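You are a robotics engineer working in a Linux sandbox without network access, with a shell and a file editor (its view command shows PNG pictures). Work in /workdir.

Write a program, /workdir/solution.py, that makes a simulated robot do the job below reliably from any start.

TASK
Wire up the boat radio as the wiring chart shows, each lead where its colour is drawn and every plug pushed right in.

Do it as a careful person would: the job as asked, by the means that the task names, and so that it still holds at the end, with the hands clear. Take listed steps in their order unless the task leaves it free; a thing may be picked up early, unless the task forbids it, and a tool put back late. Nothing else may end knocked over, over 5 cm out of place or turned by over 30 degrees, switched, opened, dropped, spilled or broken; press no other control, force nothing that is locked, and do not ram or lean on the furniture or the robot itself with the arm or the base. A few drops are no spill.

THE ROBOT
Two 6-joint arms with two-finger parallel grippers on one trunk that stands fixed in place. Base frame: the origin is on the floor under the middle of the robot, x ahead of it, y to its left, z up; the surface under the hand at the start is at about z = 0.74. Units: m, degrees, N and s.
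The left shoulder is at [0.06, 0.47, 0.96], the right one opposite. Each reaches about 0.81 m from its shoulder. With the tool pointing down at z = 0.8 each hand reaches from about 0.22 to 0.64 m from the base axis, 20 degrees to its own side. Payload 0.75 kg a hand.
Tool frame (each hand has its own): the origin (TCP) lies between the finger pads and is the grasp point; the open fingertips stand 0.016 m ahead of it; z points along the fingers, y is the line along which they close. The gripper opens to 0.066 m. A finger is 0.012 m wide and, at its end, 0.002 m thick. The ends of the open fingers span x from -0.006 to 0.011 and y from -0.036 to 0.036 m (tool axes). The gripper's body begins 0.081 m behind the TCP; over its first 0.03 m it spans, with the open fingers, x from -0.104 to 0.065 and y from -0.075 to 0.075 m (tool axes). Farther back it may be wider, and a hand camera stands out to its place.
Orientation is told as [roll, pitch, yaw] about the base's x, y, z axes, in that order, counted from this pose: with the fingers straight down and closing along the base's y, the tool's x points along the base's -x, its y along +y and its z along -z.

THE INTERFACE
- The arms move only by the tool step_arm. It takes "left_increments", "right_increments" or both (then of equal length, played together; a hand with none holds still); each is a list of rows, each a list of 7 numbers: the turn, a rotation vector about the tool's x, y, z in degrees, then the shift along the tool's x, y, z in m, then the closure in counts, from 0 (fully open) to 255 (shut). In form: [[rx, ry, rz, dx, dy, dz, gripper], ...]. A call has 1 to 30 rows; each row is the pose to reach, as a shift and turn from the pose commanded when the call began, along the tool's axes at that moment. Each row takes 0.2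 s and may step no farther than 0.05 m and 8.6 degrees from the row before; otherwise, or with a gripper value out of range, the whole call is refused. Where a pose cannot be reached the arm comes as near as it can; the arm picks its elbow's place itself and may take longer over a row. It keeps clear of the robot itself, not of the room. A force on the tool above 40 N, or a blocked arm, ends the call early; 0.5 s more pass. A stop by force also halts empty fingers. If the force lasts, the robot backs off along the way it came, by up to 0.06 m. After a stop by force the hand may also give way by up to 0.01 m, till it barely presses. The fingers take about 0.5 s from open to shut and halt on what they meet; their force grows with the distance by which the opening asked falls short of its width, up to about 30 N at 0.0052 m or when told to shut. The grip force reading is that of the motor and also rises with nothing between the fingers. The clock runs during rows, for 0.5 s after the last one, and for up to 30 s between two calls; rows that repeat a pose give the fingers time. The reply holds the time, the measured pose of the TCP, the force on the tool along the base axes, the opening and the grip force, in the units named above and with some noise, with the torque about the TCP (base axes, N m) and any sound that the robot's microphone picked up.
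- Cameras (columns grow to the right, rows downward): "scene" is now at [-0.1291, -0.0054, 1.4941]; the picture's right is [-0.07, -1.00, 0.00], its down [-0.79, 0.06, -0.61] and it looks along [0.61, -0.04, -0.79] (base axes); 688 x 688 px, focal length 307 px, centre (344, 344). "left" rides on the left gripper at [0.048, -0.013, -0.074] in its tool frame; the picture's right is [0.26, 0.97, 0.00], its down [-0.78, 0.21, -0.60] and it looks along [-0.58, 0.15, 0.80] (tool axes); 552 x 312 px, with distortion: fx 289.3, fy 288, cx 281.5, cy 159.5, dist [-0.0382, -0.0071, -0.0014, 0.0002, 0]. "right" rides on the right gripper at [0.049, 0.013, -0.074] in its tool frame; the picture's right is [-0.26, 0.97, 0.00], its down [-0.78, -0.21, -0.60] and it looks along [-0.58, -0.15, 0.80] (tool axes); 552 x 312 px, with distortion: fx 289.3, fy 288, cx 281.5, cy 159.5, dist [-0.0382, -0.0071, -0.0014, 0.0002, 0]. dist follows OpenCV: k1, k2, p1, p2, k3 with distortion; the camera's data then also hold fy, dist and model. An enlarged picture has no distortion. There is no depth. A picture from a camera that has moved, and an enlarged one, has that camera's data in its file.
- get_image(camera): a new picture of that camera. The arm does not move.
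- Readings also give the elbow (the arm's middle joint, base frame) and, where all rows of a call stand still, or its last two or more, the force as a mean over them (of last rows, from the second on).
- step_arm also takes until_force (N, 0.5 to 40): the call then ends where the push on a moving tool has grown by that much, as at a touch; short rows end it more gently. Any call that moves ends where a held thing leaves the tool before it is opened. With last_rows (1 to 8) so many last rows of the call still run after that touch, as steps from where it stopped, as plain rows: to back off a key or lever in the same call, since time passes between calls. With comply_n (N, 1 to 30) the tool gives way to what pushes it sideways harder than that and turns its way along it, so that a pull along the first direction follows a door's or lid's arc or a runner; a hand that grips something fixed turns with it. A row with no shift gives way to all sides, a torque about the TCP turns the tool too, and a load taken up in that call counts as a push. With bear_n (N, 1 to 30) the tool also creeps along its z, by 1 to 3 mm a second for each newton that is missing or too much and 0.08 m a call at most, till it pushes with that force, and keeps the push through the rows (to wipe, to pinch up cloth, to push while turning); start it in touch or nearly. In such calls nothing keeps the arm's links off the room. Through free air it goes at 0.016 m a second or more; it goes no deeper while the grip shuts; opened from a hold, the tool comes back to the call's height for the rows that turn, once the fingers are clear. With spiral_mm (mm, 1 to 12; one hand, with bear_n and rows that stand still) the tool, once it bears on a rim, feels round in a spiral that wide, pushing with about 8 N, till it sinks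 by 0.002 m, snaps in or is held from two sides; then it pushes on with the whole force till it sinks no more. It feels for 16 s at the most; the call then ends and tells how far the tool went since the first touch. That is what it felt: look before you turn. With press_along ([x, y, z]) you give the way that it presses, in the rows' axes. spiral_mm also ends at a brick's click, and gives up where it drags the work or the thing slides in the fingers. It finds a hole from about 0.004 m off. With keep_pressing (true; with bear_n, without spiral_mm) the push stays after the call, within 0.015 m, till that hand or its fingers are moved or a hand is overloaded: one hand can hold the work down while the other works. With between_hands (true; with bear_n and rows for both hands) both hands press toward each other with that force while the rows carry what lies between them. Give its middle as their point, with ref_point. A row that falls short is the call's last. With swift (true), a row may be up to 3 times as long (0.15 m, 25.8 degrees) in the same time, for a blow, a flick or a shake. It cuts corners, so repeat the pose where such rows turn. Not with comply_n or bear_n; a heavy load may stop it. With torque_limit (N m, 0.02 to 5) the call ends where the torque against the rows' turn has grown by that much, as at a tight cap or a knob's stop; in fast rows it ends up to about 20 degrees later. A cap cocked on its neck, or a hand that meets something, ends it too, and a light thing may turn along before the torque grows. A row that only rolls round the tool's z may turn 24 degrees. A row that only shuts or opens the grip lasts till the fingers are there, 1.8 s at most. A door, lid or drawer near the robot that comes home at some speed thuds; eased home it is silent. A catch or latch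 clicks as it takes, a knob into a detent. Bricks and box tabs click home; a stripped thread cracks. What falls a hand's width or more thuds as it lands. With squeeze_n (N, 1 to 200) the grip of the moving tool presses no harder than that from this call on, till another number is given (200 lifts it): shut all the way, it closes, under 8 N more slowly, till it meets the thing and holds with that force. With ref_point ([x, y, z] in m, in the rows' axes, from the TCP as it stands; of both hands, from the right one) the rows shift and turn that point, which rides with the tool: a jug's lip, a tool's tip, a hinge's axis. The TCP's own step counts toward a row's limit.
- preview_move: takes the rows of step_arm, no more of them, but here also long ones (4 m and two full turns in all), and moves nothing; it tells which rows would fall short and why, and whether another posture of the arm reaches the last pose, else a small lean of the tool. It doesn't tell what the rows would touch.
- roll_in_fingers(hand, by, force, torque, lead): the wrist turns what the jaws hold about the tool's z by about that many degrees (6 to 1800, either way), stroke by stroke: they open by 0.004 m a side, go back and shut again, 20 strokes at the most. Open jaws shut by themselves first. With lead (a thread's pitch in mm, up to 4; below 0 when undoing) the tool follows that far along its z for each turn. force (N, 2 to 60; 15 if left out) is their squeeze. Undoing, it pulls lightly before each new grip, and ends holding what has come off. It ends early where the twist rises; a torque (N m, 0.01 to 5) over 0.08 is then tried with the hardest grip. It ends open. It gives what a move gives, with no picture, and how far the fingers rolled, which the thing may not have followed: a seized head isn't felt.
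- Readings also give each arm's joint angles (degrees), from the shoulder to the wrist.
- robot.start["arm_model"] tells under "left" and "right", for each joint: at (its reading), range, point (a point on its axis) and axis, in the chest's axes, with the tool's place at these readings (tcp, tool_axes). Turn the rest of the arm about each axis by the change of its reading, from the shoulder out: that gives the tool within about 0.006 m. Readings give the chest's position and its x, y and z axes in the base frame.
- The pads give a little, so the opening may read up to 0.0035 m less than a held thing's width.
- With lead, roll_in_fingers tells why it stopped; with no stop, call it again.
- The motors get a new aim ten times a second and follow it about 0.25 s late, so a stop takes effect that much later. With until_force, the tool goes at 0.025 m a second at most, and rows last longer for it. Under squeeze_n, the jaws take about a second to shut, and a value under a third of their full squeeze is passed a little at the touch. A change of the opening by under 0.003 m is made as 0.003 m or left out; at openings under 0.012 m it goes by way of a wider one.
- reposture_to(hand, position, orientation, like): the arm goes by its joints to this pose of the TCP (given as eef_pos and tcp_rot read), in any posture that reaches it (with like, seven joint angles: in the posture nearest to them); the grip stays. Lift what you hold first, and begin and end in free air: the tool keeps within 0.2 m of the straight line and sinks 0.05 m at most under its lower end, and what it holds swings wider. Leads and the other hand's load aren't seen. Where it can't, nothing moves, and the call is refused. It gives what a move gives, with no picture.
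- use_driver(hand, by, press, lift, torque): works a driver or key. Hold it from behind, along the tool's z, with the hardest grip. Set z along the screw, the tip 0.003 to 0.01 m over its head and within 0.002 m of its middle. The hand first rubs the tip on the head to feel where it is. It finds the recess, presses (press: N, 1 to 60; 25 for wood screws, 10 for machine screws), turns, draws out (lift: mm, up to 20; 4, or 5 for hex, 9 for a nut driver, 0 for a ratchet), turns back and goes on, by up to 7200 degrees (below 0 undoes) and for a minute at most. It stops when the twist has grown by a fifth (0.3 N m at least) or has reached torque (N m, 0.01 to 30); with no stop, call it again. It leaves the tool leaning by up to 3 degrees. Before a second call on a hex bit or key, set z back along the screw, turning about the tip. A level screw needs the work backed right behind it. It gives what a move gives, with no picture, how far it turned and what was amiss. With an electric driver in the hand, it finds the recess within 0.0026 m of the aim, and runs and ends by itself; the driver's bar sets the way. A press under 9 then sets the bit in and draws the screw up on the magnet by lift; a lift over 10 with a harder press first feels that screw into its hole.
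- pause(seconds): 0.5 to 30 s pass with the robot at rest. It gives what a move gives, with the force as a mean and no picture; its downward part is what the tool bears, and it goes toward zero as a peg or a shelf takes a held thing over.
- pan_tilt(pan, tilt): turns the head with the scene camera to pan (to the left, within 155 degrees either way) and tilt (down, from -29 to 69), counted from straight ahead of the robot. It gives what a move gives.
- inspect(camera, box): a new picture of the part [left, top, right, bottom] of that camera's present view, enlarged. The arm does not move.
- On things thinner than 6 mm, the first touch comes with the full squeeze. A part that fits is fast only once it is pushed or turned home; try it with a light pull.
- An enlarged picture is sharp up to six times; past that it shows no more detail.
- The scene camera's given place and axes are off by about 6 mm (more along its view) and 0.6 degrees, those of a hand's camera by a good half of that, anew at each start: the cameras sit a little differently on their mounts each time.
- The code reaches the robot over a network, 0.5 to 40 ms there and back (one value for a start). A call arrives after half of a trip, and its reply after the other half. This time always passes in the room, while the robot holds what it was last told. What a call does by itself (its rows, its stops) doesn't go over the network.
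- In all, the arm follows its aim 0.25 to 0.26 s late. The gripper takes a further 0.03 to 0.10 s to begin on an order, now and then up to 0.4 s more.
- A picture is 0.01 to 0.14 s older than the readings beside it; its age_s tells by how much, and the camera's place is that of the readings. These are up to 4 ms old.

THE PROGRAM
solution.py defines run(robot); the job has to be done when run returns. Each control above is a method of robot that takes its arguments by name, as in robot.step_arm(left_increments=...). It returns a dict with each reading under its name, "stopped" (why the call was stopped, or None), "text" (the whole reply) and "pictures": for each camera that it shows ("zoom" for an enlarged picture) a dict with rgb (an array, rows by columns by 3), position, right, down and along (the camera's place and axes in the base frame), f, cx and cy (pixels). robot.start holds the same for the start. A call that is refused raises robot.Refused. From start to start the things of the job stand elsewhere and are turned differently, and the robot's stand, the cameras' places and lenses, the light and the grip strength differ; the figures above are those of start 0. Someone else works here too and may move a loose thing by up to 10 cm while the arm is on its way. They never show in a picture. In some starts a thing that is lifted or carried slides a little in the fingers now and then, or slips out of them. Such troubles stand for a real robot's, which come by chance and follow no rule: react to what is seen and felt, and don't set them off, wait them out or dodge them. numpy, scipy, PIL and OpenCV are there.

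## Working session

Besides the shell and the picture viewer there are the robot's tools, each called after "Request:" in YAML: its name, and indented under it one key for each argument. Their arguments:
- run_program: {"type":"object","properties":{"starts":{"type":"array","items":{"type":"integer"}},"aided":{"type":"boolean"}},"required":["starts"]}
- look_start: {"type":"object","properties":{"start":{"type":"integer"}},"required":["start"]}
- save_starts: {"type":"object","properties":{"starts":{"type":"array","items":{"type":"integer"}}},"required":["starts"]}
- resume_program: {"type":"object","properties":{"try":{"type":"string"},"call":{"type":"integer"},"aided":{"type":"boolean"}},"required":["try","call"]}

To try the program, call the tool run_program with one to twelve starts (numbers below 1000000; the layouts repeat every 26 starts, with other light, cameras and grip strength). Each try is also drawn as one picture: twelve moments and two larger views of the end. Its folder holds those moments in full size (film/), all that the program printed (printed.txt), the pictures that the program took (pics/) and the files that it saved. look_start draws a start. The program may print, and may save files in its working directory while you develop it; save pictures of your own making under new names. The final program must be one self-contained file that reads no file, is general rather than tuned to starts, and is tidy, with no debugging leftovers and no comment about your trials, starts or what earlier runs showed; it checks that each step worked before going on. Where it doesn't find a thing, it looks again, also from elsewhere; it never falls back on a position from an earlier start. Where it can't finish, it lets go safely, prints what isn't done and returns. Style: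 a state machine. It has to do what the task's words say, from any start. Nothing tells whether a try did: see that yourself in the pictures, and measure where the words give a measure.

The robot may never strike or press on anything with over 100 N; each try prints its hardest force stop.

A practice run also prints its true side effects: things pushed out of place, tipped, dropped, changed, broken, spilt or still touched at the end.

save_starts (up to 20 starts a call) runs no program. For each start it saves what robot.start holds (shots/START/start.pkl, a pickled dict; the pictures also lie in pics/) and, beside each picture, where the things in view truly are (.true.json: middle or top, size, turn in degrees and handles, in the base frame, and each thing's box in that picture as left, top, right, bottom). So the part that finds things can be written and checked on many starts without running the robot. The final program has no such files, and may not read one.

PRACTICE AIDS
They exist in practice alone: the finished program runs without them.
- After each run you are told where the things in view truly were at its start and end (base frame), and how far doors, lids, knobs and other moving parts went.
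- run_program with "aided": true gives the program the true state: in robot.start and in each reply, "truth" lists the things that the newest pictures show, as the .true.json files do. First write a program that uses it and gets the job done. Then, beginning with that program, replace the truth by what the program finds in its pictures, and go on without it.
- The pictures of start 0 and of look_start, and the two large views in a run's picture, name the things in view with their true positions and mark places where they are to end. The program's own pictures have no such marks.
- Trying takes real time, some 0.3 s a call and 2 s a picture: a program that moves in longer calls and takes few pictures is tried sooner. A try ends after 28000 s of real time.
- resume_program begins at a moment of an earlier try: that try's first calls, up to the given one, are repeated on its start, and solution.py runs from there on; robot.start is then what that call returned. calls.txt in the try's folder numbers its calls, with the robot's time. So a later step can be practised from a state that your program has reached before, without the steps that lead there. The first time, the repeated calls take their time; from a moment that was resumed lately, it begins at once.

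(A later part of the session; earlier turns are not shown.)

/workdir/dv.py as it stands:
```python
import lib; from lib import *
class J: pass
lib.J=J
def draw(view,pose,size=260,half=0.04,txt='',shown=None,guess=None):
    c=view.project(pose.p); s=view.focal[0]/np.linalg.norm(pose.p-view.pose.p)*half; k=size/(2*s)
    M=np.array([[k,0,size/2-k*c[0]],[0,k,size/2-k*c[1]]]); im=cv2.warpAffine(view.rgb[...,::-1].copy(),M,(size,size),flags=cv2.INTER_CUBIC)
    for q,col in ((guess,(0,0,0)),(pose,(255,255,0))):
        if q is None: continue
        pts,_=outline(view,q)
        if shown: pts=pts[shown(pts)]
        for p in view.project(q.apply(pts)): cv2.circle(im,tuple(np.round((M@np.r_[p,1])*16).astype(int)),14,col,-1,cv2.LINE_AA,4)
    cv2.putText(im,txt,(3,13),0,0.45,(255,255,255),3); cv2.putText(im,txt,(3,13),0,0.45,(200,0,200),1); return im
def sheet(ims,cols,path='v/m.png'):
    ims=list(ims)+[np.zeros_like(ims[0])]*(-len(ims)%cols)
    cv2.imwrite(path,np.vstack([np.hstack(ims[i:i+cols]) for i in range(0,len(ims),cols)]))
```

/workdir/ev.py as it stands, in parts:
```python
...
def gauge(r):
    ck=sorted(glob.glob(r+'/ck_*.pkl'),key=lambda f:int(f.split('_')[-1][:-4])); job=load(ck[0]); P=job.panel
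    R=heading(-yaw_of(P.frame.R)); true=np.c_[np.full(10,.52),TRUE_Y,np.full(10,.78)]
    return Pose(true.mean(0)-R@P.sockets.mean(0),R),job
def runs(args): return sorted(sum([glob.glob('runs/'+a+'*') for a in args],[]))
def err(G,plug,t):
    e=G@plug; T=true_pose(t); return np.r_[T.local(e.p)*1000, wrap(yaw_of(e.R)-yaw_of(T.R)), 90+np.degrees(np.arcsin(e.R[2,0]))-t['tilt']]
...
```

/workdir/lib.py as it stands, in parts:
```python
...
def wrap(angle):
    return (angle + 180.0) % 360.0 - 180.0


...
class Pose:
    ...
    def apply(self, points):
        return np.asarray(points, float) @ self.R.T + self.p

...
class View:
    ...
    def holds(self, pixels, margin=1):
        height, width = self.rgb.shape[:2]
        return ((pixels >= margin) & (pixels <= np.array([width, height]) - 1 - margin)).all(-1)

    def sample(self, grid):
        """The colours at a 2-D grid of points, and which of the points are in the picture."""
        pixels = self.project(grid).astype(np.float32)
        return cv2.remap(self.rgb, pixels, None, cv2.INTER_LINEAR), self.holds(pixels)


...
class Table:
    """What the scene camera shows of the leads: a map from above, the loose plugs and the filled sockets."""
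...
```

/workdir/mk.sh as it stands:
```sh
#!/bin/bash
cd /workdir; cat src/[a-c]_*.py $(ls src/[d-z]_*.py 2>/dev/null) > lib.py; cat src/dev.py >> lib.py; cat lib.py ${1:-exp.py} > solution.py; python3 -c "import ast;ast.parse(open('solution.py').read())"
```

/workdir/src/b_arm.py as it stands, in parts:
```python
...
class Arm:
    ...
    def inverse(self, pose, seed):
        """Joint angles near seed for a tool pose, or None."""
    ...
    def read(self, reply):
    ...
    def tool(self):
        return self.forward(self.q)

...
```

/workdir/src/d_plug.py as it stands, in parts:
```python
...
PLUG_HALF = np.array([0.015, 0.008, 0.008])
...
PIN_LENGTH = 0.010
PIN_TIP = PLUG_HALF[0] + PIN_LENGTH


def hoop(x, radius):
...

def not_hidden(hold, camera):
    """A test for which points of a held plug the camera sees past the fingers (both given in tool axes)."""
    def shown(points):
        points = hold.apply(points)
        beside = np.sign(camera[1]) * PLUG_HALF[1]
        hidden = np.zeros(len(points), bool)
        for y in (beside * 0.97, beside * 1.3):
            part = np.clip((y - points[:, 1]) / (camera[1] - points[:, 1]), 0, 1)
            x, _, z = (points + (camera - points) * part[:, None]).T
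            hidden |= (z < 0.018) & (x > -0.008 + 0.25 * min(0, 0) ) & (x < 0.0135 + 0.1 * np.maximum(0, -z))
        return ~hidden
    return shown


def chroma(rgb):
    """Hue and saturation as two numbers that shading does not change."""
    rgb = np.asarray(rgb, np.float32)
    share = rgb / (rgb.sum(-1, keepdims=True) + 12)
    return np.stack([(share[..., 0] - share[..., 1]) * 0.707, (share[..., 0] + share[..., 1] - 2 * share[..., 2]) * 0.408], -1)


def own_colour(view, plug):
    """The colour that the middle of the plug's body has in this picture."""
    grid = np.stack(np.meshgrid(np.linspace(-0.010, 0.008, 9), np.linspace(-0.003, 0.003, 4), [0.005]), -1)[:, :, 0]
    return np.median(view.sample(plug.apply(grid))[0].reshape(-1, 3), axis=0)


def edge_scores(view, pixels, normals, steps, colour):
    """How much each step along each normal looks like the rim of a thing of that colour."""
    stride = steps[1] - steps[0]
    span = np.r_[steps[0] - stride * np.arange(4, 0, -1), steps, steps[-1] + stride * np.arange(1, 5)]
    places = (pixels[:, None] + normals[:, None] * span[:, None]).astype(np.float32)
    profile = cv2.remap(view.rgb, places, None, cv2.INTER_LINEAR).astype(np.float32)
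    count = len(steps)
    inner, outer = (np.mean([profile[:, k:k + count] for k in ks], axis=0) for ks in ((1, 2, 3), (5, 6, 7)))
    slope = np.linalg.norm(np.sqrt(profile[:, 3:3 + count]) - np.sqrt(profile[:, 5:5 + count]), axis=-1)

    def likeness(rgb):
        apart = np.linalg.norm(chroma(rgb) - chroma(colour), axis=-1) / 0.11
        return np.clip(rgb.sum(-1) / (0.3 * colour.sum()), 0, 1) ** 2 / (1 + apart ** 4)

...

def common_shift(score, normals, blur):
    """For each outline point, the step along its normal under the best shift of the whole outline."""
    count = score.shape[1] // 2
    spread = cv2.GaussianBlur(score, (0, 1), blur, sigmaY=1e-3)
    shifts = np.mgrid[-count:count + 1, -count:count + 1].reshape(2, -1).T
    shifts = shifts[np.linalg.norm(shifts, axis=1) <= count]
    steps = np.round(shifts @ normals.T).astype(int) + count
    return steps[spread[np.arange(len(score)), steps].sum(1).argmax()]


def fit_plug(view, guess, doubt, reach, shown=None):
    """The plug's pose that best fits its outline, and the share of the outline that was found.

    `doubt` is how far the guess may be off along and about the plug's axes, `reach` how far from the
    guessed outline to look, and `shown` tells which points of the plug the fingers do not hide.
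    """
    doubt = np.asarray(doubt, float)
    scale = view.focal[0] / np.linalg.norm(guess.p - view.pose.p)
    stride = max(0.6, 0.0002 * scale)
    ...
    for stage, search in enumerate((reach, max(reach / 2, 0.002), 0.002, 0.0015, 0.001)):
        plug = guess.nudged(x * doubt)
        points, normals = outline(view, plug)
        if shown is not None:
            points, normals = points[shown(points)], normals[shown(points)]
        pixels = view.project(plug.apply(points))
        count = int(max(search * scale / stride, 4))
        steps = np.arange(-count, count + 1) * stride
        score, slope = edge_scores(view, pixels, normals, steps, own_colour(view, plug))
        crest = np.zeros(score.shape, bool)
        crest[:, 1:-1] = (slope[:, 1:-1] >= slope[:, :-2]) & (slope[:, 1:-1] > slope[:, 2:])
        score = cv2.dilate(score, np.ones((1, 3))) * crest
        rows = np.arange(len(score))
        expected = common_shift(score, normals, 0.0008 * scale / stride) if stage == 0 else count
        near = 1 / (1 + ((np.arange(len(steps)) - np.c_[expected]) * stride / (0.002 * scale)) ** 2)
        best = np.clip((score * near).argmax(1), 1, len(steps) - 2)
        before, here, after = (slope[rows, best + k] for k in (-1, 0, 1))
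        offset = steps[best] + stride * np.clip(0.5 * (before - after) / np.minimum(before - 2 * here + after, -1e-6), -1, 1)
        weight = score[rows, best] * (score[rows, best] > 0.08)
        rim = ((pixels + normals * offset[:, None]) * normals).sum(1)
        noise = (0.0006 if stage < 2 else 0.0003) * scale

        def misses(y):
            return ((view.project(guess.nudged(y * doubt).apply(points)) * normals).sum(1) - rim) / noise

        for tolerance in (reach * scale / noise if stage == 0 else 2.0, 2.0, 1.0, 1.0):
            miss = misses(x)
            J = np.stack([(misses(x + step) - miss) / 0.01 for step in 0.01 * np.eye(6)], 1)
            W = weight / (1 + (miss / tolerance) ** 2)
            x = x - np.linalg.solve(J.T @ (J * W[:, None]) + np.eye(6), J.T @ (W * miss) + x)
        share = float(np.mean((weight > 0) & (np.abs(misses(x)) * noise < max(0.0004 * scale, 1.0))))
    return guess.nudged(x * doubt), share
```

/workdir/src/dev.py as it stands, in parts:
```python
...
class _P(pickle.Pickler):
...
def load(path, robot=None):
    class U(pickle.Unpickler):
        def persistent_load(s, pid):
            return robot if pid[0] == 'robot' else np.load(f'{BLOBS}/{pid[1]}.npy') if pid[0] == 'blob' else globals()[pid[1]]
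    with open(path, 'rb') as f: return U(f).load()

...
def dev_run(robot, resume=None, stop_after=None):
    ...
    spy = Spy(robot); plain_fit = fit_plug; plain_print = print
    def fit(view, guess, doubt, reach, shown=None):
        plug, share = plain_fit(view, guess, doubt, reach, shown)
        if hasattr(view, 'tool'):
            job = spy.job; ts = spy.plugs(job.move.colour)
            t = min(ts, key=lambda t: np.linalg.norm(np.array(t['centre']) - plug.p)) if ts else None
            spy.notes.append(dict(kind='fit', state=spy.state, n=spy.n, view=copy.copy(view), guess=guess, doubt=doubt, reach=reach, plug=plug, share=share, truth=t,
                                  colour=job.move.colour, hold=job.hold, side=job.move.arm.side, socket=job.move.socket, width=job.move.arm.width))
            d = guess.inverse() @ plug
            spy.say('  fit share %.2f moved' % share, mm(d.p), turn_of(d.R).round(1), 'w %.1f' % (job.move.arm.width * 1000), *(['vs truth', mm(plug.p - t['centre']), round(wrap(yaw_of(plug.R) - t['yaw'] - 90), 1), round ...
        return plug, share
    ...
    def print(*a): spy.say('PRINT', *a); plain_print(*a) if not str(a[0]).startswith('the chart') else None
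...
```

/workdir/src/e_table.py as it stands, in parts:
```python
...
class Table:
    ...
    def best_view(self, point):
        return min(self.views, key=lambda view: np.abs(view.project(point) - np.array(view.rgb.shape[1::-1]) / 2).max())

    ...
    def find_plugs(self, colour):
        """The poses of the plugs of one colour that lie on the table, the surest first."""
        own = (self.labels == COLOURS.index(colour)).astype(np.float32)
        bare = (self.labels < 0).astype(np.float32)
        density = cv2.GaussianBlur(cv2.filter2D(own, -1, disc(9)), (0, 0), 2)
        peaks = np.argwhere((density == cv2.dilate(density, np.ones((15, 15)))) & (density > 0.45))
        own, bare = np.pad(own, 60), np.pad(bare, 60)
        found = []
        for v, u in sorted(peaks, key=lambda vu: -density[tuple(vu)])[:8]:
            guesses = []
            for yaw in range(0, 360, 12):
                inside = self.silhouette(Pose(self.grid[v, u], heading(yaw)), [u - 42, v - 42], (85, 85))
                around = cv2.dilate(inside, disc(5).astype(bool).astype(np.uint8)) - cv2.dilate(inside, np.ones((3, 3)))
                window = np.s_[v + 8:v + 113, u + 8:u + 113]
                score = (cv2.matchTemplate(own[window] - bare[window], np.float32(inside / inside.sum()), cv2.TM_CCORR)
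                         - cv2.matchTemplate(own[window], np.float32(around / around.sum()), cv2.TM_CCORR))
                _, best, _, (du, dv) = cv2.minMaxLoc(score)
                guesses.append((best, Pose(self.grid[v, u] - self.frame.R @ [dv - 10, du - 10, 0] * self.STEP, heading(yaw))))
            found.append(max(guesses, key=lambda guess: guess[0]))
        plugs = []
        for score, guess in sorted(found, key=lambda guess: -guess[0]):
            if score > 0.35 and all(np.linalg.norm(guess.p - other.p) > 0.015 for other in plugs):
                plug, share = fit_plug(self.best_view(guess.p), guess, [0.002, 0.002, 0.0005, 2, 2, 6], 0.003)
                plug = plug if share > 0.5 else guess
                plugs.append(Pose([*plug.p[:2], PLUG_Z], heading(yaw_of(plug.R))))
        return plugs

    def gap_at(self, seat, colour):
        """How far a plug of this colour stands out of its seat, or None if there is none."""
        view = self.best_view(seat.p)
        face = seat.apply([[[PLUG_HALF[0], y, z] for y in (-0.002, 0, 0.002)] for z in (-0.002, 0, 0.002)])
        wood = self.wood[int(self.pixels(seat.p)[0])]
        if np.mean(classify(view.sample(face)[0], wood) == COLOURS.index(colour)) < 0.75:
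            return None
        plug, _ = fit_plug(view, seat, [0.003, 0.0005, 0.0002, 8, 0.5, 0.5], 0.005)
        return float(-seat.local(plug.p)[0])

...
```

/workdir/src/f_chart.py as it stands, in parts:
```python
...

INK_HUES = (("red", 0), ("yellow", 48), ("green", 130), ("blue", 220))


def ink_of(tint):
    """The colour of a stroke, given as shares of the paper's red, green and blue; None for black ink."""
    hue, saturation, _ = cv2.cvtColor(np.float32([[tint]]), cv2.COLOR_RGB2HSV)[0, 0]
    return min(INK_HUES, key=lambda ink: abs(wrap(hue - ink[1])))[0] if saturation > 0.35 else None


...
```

```bash
cd /workdir && python3 - <<'EOF'
s=open('src/d_plug.py').read()
a=s.index('def not_hidden'); b=s.index('def common_shift')
s=s[:a]+'''def not_hidden(hold, camera):
    """A test for which points of a held plug the camera sees past the nearer finger (all in tool axes)."""
    def shown(points):
        points = hold.apply(points)
        hidden = np.zeros(len(points), bool)
        for y in np.sign(camera[1]) * PLUG_HALF[1] * np.array([0.97, 1.3]):
            part = np.clip((y - points[:, 1]) / (camera[1] - points[:, 1]), 0, 1)
            x, _, z = (points + (camera - points) * part[:, None]).T
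            hidden |= (z < 0.018) & (x > -0.008) & (x < 0.0135 + 0.1 * np.maximum(0, -z))
        return ~hidden
    return shown


def chroma(rgb):
    """Hue and saturation as two numbers that shading does not change."""
    rgb = np.asarray(rgb, np.float32)
    share = rgb / (rgb.sum(-1, keepdims=True) + 12)
    return np.stack([(share[..., 0] - share[..., 1]) * 0.707, (share[..., 0] + share[..., 1] - 2 * share[..., 2]) * 0.408], -1)


def own_shades(view, plug, colour):
    """The palest and the deepest shade of its colour that the plug's top and rear show, or None."""
    top = [[x, y, 0.008] for x in np.linspace(-0.012, 0.012, 9) for y in np.linspace(-0.005, 0.005, 5)]
    rear = [[-0.014, y, z] for z in np.linspace(-0.005, 0.005, 5) for y in np.linspace(-0.005, 0.005, 5)]
    pixels = view.sample(plug.apply([top + rear]))[0].astype(np.float32)
    hue, saturation, value = cv2.cvtColor(pixels, cv2.COLOR_RGB2HSV)[0].T
    if colour == "white":
        own = (saturation < 0.36) & (value > 100)
    else:
        own = (np.abs(wrap(hue - HUES[colour][0])) < HUES[colour][1]) & (saturation > 0.22) & (value > 35)
    if own.mean() < 0.2:
        return None
    ranked = pixels[0, own][np.argsort(saturation[own])]
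    return np.array([np.median(part, axis=0) for part in np.array_split(ranked, 3)[::2]])


def edge_scores(view, pixels, normals, steps, shades):
    """How much each step along each normal looks like the rim of a thing of those shades."""
    stride = steps[1] - steps[0]
    span = np.r_[steps[0] - stride * np.arange(4, 0, -1), steps, steps[-1] + stride * np.arange(1, 5)]
    places = (pixels[:, None] + normals[:, None] * span[:, None]).astype(np.float32)
    profile = cv2.remap(view.rgb, places, None, cv2.INTER_LINEAR).astype(np.float32)
    count = len(steps)
    inner, outer = (np.mean([profile[:, k:k + count] for k in ks], axis=0) for ks in ((1, 2, 3), (5, 6, 7)))
    slope = np.linalg.norm(np.sqrt(profile[:, 3:3 + count]) - np.sqrt(profile[:, 5:5 + count]), axis=-1)
    pale, deep = chroma(shades)

    def likeness(rgb):
        apart = chroma(rgb) - pale
        part = np.clip(apart @ (deep - pale) / (np.sum((deep - pale) ** 2) + 1e-6), 0, 1)
        apart = np.linalg.norm(apart - part[..., None] * (deep - pale), axis=-1) / 0.09
        return np.clip(rgb.sum(-1) / (0.3 * shades.sum(1).min()), 0, 1) ** 2 / (1 + apart ** 4)

    score = likeness(inner) * (1.25 - likeness(outer)) * np.tanh(slope / 1.2) / 1.25
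    return score * view.holds(places[:, 4:-4]), slope


'''+s[b:]
s=s.replace('''def fit_plug(view, guess, doubt, reach, shown=None):''','''def fit_plug(view, colour, guess, doubt, reach, shown=None):''')
s=s.replace('''        score, slope = edge_scores(view, pixels, normals, steps, own_colour(view, plug))
''','''        shades = own_shades(view, plug, colour)
        if shades is None:
            return guess, 0.0
        score, slope = edge_scores(view, pixels, normals, steps, shades)
''')
s=s.replace("max(0.0004 * scale, 1.0)","max(0.0006 * scale, 1.0)")
s=s.replace('''PIN_TIP = PLUG_HALF[0] + PIN_LENGTH
''','''PIN_TIP = PLUG_HALF[0] + PIN_LENGTH
HUES = {"red": (358, 19), "yellow": (54, 16), "green": (128, 42), "blue": (225, 30)}       # middle and half width
''')
open('src/d_plug.py','w').write(s)
s=open('src/e_table.py').read()
s=s.replace("fit_plug(self.best_view(guess.p), guess,","fit_plug(self.best_view(guess.p), colour, guess,").replace("fit_plug(view, seat,","fit_plug(view, colour, seat,")
open('src/e_table.py','w').write(s)
s=open('src/f_chart.py').read()
s=s.replace('''INK_HUES = (("red", 0), ("yellow", 48), ("green", 130), ("blue", 220))


''','').replace("min(INK_HUES, key=lambda ink: abs(wrap(hue - ink[1])))[0]","min(HUES, key=lambda ink: abs(wrap(hue - HUES[ink][0])))")
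open('src/f_chart.py','w').write(s)
s=open('src/dev.py').read()
s=s.replace("def fit(view, guess, doubt, reach, shown=None):\n        plug, share = plain_fit(view, guess,","def fit(view, colour, guess, doubt, reach, shown=None):\n        plug, share = plain_fit(view, colour, guess,")
open('src/dev.py','w').write(s)
EOF
./mk.sh; cat > t11.py <<'EOF'
from ev import *
ims=[]
for r in runs(sys.argv[1:]):
    G,job=gauge(r); log,notes=load(r+'/log.pkl'); print(r)
    for n in notes:
        if n['kind']!='fit': continue
        v=n['view']
        if n['hold'] is None:
            plug,share=fit_plug(v,n['colour'],n['guess'],[.003,.003,.0008,0.5,1,6],0.008)
            print(f"\n{n['n']:4d} {n['colour']:6s} {n['side'][0]}",end=' '); hold=None
            ims.append(draw(v,plug,size=200,half=0.035,txt=f"{n['n']} {share:.2f}"))
        else:
            if hold is None: hold=n['hold']
            plug,share=fit_plug(v,n['colour'],v.tool@hold,n['doubt'],n['reach'],not_hidden(hold,(v.tool.inverse()@v.pose).p)); hold=v.tool.inverse()@plug
        print('|%.2f'%share,err(G,plug,n['truth'])[[0,1,2,4]].round(1),end=' ')
    print()
sheet(ims,8)
EOF
python3 t11.py 020 | sed 's/  */ /g'
```

```text
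runs/020_start0

 53 red l |0.97 [ 1.5 0.5 -0.5 -0.8] |0.98 [ 1.3 1.2 0.2 -0.5] |0.98 [ 1.6 1.5 -1. -0.2] |0.96 [ 2.1 0.5 -0.9 -1. ] 
 85 white r |1.00 [ 1. 0. -0.2 -0.6] |1.00 [ 1.6 -0.9 -0.8 -0.2] |0.98 [ 1.8 -1.3 -0.3 0. ] |1.00 [ 1.4 -1.4 -0.9 1. ] 
 118 red l |0.92 [ 1. 0.9 -1.2 -0.5] 
 127 red l |0.96 [ 1.2 0.9 -1. -0.6] 
 136 green l |0.94 [ 1.3 0.5 -0.9 -1.1] |0.85 [-0.2 0.2 0.3 -0.5] |0.98 [ 1.2 1.3 -0.9 -0.5] |0.94 [ 1.9 0.6 -1.1 -0.3] 
 169 green l |1.00 [ 2.4 1.2 -2.2 -0.5] |0.89 [ 1.1 0. -0.2 -1.1] 
 188 yellow r |1.00 [-0.3 -0.9 -0.7 -0.5] |0.98 [ 0.3 -1.4 -0.4 -0.6] 
 207 blue r |0.86 [ 2.1 -0.6 -1.5 -0.1] |0.96 [ 0.5 0. -0.5 -0.4] |0.98 [ 1.7 -0.6 -1. -0.6] |1.00 [ 1.7 -1. -1.4 -1.1] 
 239 yellow r |0.94 [ 0.3 -0.5 -0.5 -0.3] |0.90 [ 0.4 -0.1 -0.7 -0.1] 
 257 yellow l |0.97 [ 1.5 0.7 -1.2 1.6] |1.00 [ 1.8 0.9 -0.4 1. ] |0.98 [1. 0.3 0.2 0.2] |0.98 [0.6 0.5 0.9 0.7] 
 287 yellow l |0.98 [ 0. 0.1 -0.2 -0.4] 
 296 blue r |0.85 [ 2.5 -0.7 -2.1 -0.1] |0.94 [ 0.8 0.4 -0.3 -0.8] |0.98 [ 2.5 -1.5 -0.8 -0.6] |1.00 [ 2.6 -1.8 -1.5 0.6] 
 328 white r |1.00 [ 0.8 -0.5 -0.3 -0.3] |0.92 [ 1.5 -0.3 -0.4 0.1] |1.00 [ 1. -0.3 0.2 -0.8] |0.96 [ 1.1 -0.2 -0.7 -0.2] 
 362 yellow l |1.00 [-0.3 0.2 -0.2 -0.2] 
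 371 yellow l |0.97 [ 0.1 0.5 -0.1 -0.4] 
 380 red l |0.99 [ 1.1 0.4 -1.1 -0.3] 
 389 red l |0.95 [ 1.6 0.4 -0.7 0.1] 
 398 red r |0.87 [ 0.8 -0.4 -0.7 -0.1] 
runs/020_start2

 45 blue r |0.83 [ 3.8 -0.6 -2.1 -0. ] |0.85 [ 1.2 -0.2 0.2 -1.6] |0.94 [ 1.3 -0.3 -0.1 -1.5] |0.98 [ 1.7 0.2 -0.8 -1.2] 
 77 red l |0.95 [ 4.6 0.9 -2.5 -0. ] |0.92 [ 2.1 0.7 -0.2 -1.3] |1.00 [ 2.5 0.6 -0.1 0.4] |1.00 [ 2.4 1. -0.5 0.7] 
 108 white r |1.00 [ 0.5 0.7 0.1 -0.4] |1.00 [ 1.2 0. 0.3 -0.2] |1.00 [ 0.9 -0.2 -0.2 0.5] |1.00 [ 0.6 0.1 -0.1 0.9] 
 140 blue r |0.78 [ 3.2 -0.5 -1.7 0.1] |0.87 [ 0.8 0.4 0.7 -1.5] |0.87 [ 1.6 -0.1 -0.2 -1.4] |0.83 [ 1.9 -0.1 0.1 -0.2] 
 171 white r |0.97 [ 0.3 -0.1 0.6 -0.1] |0.96 [0.4 0.3 0.5 0.1] |0.98 [ 1.3 -0.1 -0.4 -0.9] |0.98 [ 1.6 -0.5 -0.1 0.1] 
 205 yellow r |0.97 [ 0.1 0.9 -0.4 -0.4] |0.92 [ 0.6 -0.2 -0.5 -0.9] 
 224 red l |0.94 [ 2.8 0.8 -1.6 -0.5] |0.98 [ 2.1 -0.1 0.1 -1.1] |0.98 [ 2.4 0.9 -0.4 -0.8] |1.00 [ 2.8 0.8 -0.2 -0.5] 
 255 green l |0.80 [ 5. 0.7 -2.4 -0.6] |0.84 [ 2.4 0. -0.1 -1.9] |0.84 [ 1.4 1.3 0.4 -1.5] |0.86 [ 2. 0.8 -0.4 -1.1] 
 285 yellow l |0.85 [ 1.6 0.9 0.4 -0.3] |0.96 [ 1.5 0.7 0.5 -0.8] |0.98 [ 1.8 0.5 0.6 -0.4] |0.96 [ 1.4 0.3 0. -0.2] 
 317 green l |0.97 [ 3.6 -0.8 -2.4 -0.7] |0.80 [ 2.8 -0.4 -0.9 -2.6] 
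 338 green r |0.57 [ 0.5 0. -0.9 -0.7] 
 347 green r |0.45 [ 1.2 0.3 -1. -0.3] 
 356 green r |0.68 [ 2.4 0.4 -1.2 -0.8] 
 371 green r |0.53 [ 2.3 -0.1 -2. -1.1] 
 380 green r |0.53 [ 1.5 0. -1.7 -1.3] 
 389 green r |0.56 [ 2.5 0.1 -1.7 -0.8] 
 398 green r |0.54 [ 2.1 -0.2 -2. -1.3] 
 407 green r |0.53 [ 1.3 0.1 -1.7 -1.2] |0.62 [ 1.5 0.2 -0.2 -2.9] |0.89 [ 0.8 0. 0.5 -2.4] |0.84 [ 1.1 -0.4 0.3 -3.1] 
```

View /workdir/v/m.png

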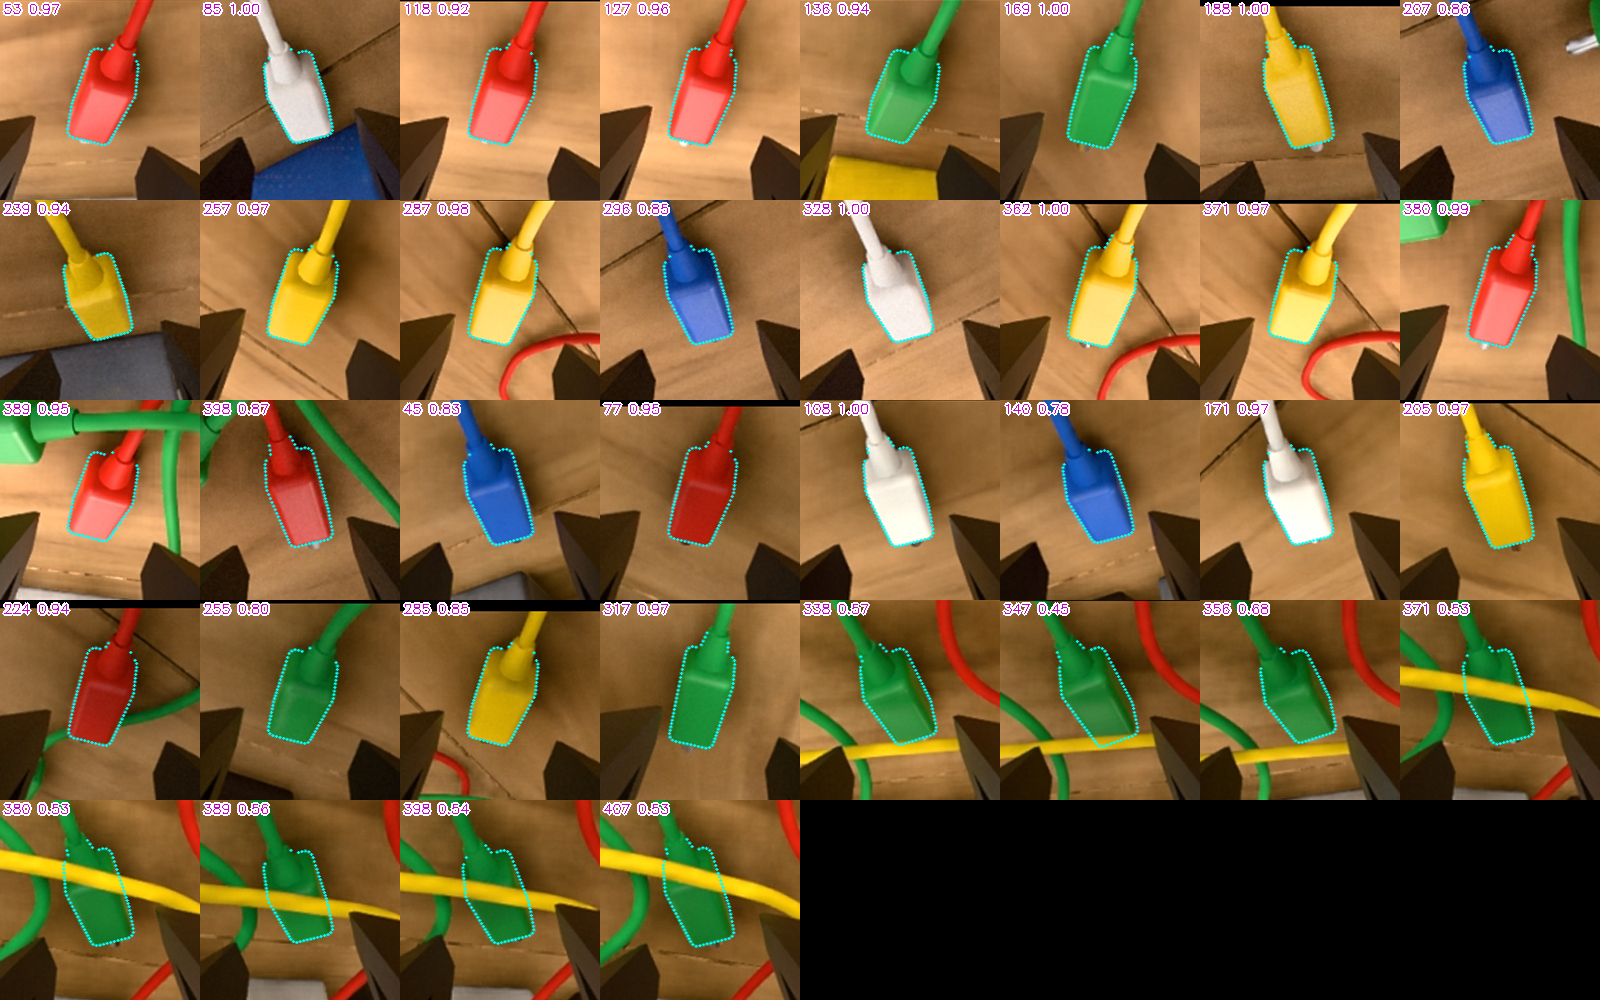

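```bash
cd /workdir && python3 - <<'EOF'
s=open('src/d_plug.py').read()
s=s.replace('''        rim = ((pixels + normals * offset[:, None]) * normals).sum(1)
''','''        rim = (pixels * normals).sum(1) + offset + RIM_MIRROR[colour] * scale
''').replace('''       # middle and half width
''','''       # middle and half width
RIM_MIRROR = {"red": 2e-4, "green": 2e-4, "blue": 2e-4, "yellow": 1e-4, "white": 0.5e-4}   # rim that mirrors the table
''')
open('src/d_plug.py','w').write(s)
EOF
./mk.sh; python3 t11.py 020 | sed 's/  */ /g' | grep '|.*|.*|.*|' | cut -d'|' -f1,2,5
cat > t12.py <<'EOF'
from ev import *
ims=[]; W=['yellow','yellow','red','red','green','white','blue','green','white','blue']
for r in runs(sys.argv[1:]):
    G,job=gauge(r); log,notes=load(r+'/log.pkl'); print(r)
    n=[n for n in notes if n['kind']=='survey'][-1]
    T=Table(n['views'],job.panel,W,{k:job.planner.seat(k) for k in range(10)})
    for k,g in T.gaps.items():
        seat=job.planner.seat(k); t=min([t for t in n['truth'] if t['name'].endswith('plug')],key=lambda t:np.linalg.norm(G.apply(seat.p)-t['centre']))
        ims.append(draw(T.best_view(seat.p),seat,size=260,half=0.028,txt=f"S{k} {g*1000:.1f} true {505-t['centre'][0]*1000:.0f} {t['yaw']:.0f} {t['tilt']}"))
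sheet(ims,6)
EOF
python3 t12.py 020 017
```

```text
 53 red l |0.98 [ 0.7 0.3 0.3 -0.6] |0.96 [ 1. 0.3 -0.1 -0.8] 
 85 white r |0.98 [ 0.6 0.1 0. -0.5] |1.00 [ 1.1 -1.3 -0.7 1.1] 
 136 green l |0.94 [ 0.4 0.3 -0.1 -0.9] |1.00 [ 0.7 0.6 -0.3 -0.1] 
 207 blue r |0.88 [ 0.9 -0.4 -0.5 0.2] |0.94 [ 0.5 -0.7 -0.5 -1. ] 
 257 yellow l |0.95 [ 1. 0.6 -0.8 1.7] |0.98 [0. 0.4 1.3 0.9] 
 296 blue r |0.85 [ 1.4 -0.6 -1.2 0.1] |1.00 [ 1.4 -1.3 -0.8 0.8] 
 328 white r |1.00 [ 0.5 -0.4 -0. -0.3] |0.96 [ 0.7 -0.1 -0.4 -0.3] 
 45 blue r |0.80 [ 2.7 -0.3 -1.2 0.2] |0.98 [ 0.5 0.4 -0. -1.1] 
 77 red l |0.96 [ 3.7 0.8 -1.6 0.2] |1.00 [1.4 0.8 0.2 1.1] 
 108 white r |1.00 [ 0.3 0.7 0.4 -0.3] |1.00 [0.3 0.1 0.2 0.8] 
 140 blue r |0.80 [ 1.9 -0.3 -0.8 0.1] |0.91 [ 0.8 0.1 0.7 -0.1] 
 171 white r |0.97 [ 0. -0. 0.9 -0. ] |0.98 [ 1.3 -0.4 0.1 0.2] 
 224 red l |0.94 [ 1.9 0.6 -0.8 -0.1] |0.98 [ 1.7 0.6 0.6 -0.2] 
 255 green l |0.94 [ 3.9 0.5 -1.6 -0.2] |0.86 [ 1. 0.8 0.2 -1. ] 
 285 yellow l |0.80 [0.6 0.7 1. 0.2] |1.00 [ 1. 0.2 0.4 -0. ] 
 407 green r |0.65 [ 0.8 -0.1 -1.3 -0.4] |0.87 [ 0.4 -0.3 0.9 -2.5] 
runs/017_start2Traceback (most recent call last):
  File "/workdir/t12.py", line 6, in <module>
    T=Table(n['views'],job.panel,W,{k:job.planner.seat(k) for k in range(10)})
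            ~^^^^^^^^^
KeyError: 'views'
```

View /workdir/v/m.png

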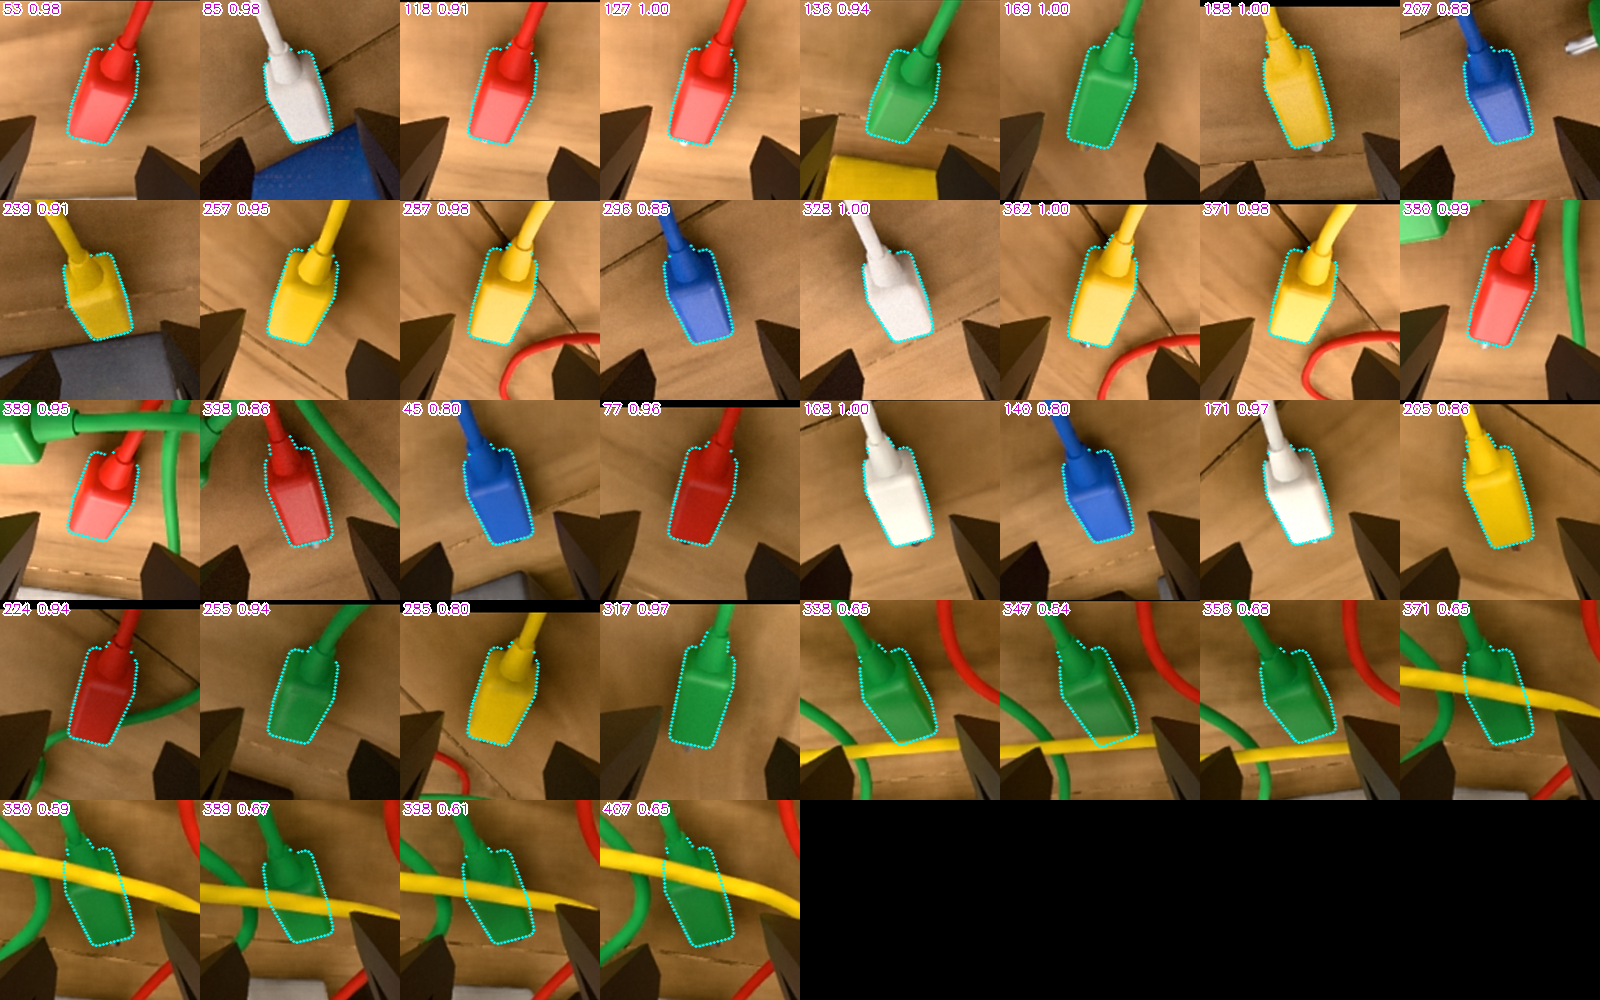

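```bash
cd /workdir && sed -i "s/    n=\[n for n in notes if n\['kind'\]=='survey'\]\[-1\]/    n=[n for n in notes if n['kind']=='survey'][-1]\n    if 'views' not in n: n['views']=load(r+'\/ck_131.pkl').table.views/" t12.py && python3 t12.py 020 017
```

```text
runs/017_start2
runs/020_start0
runs/020_start2
```

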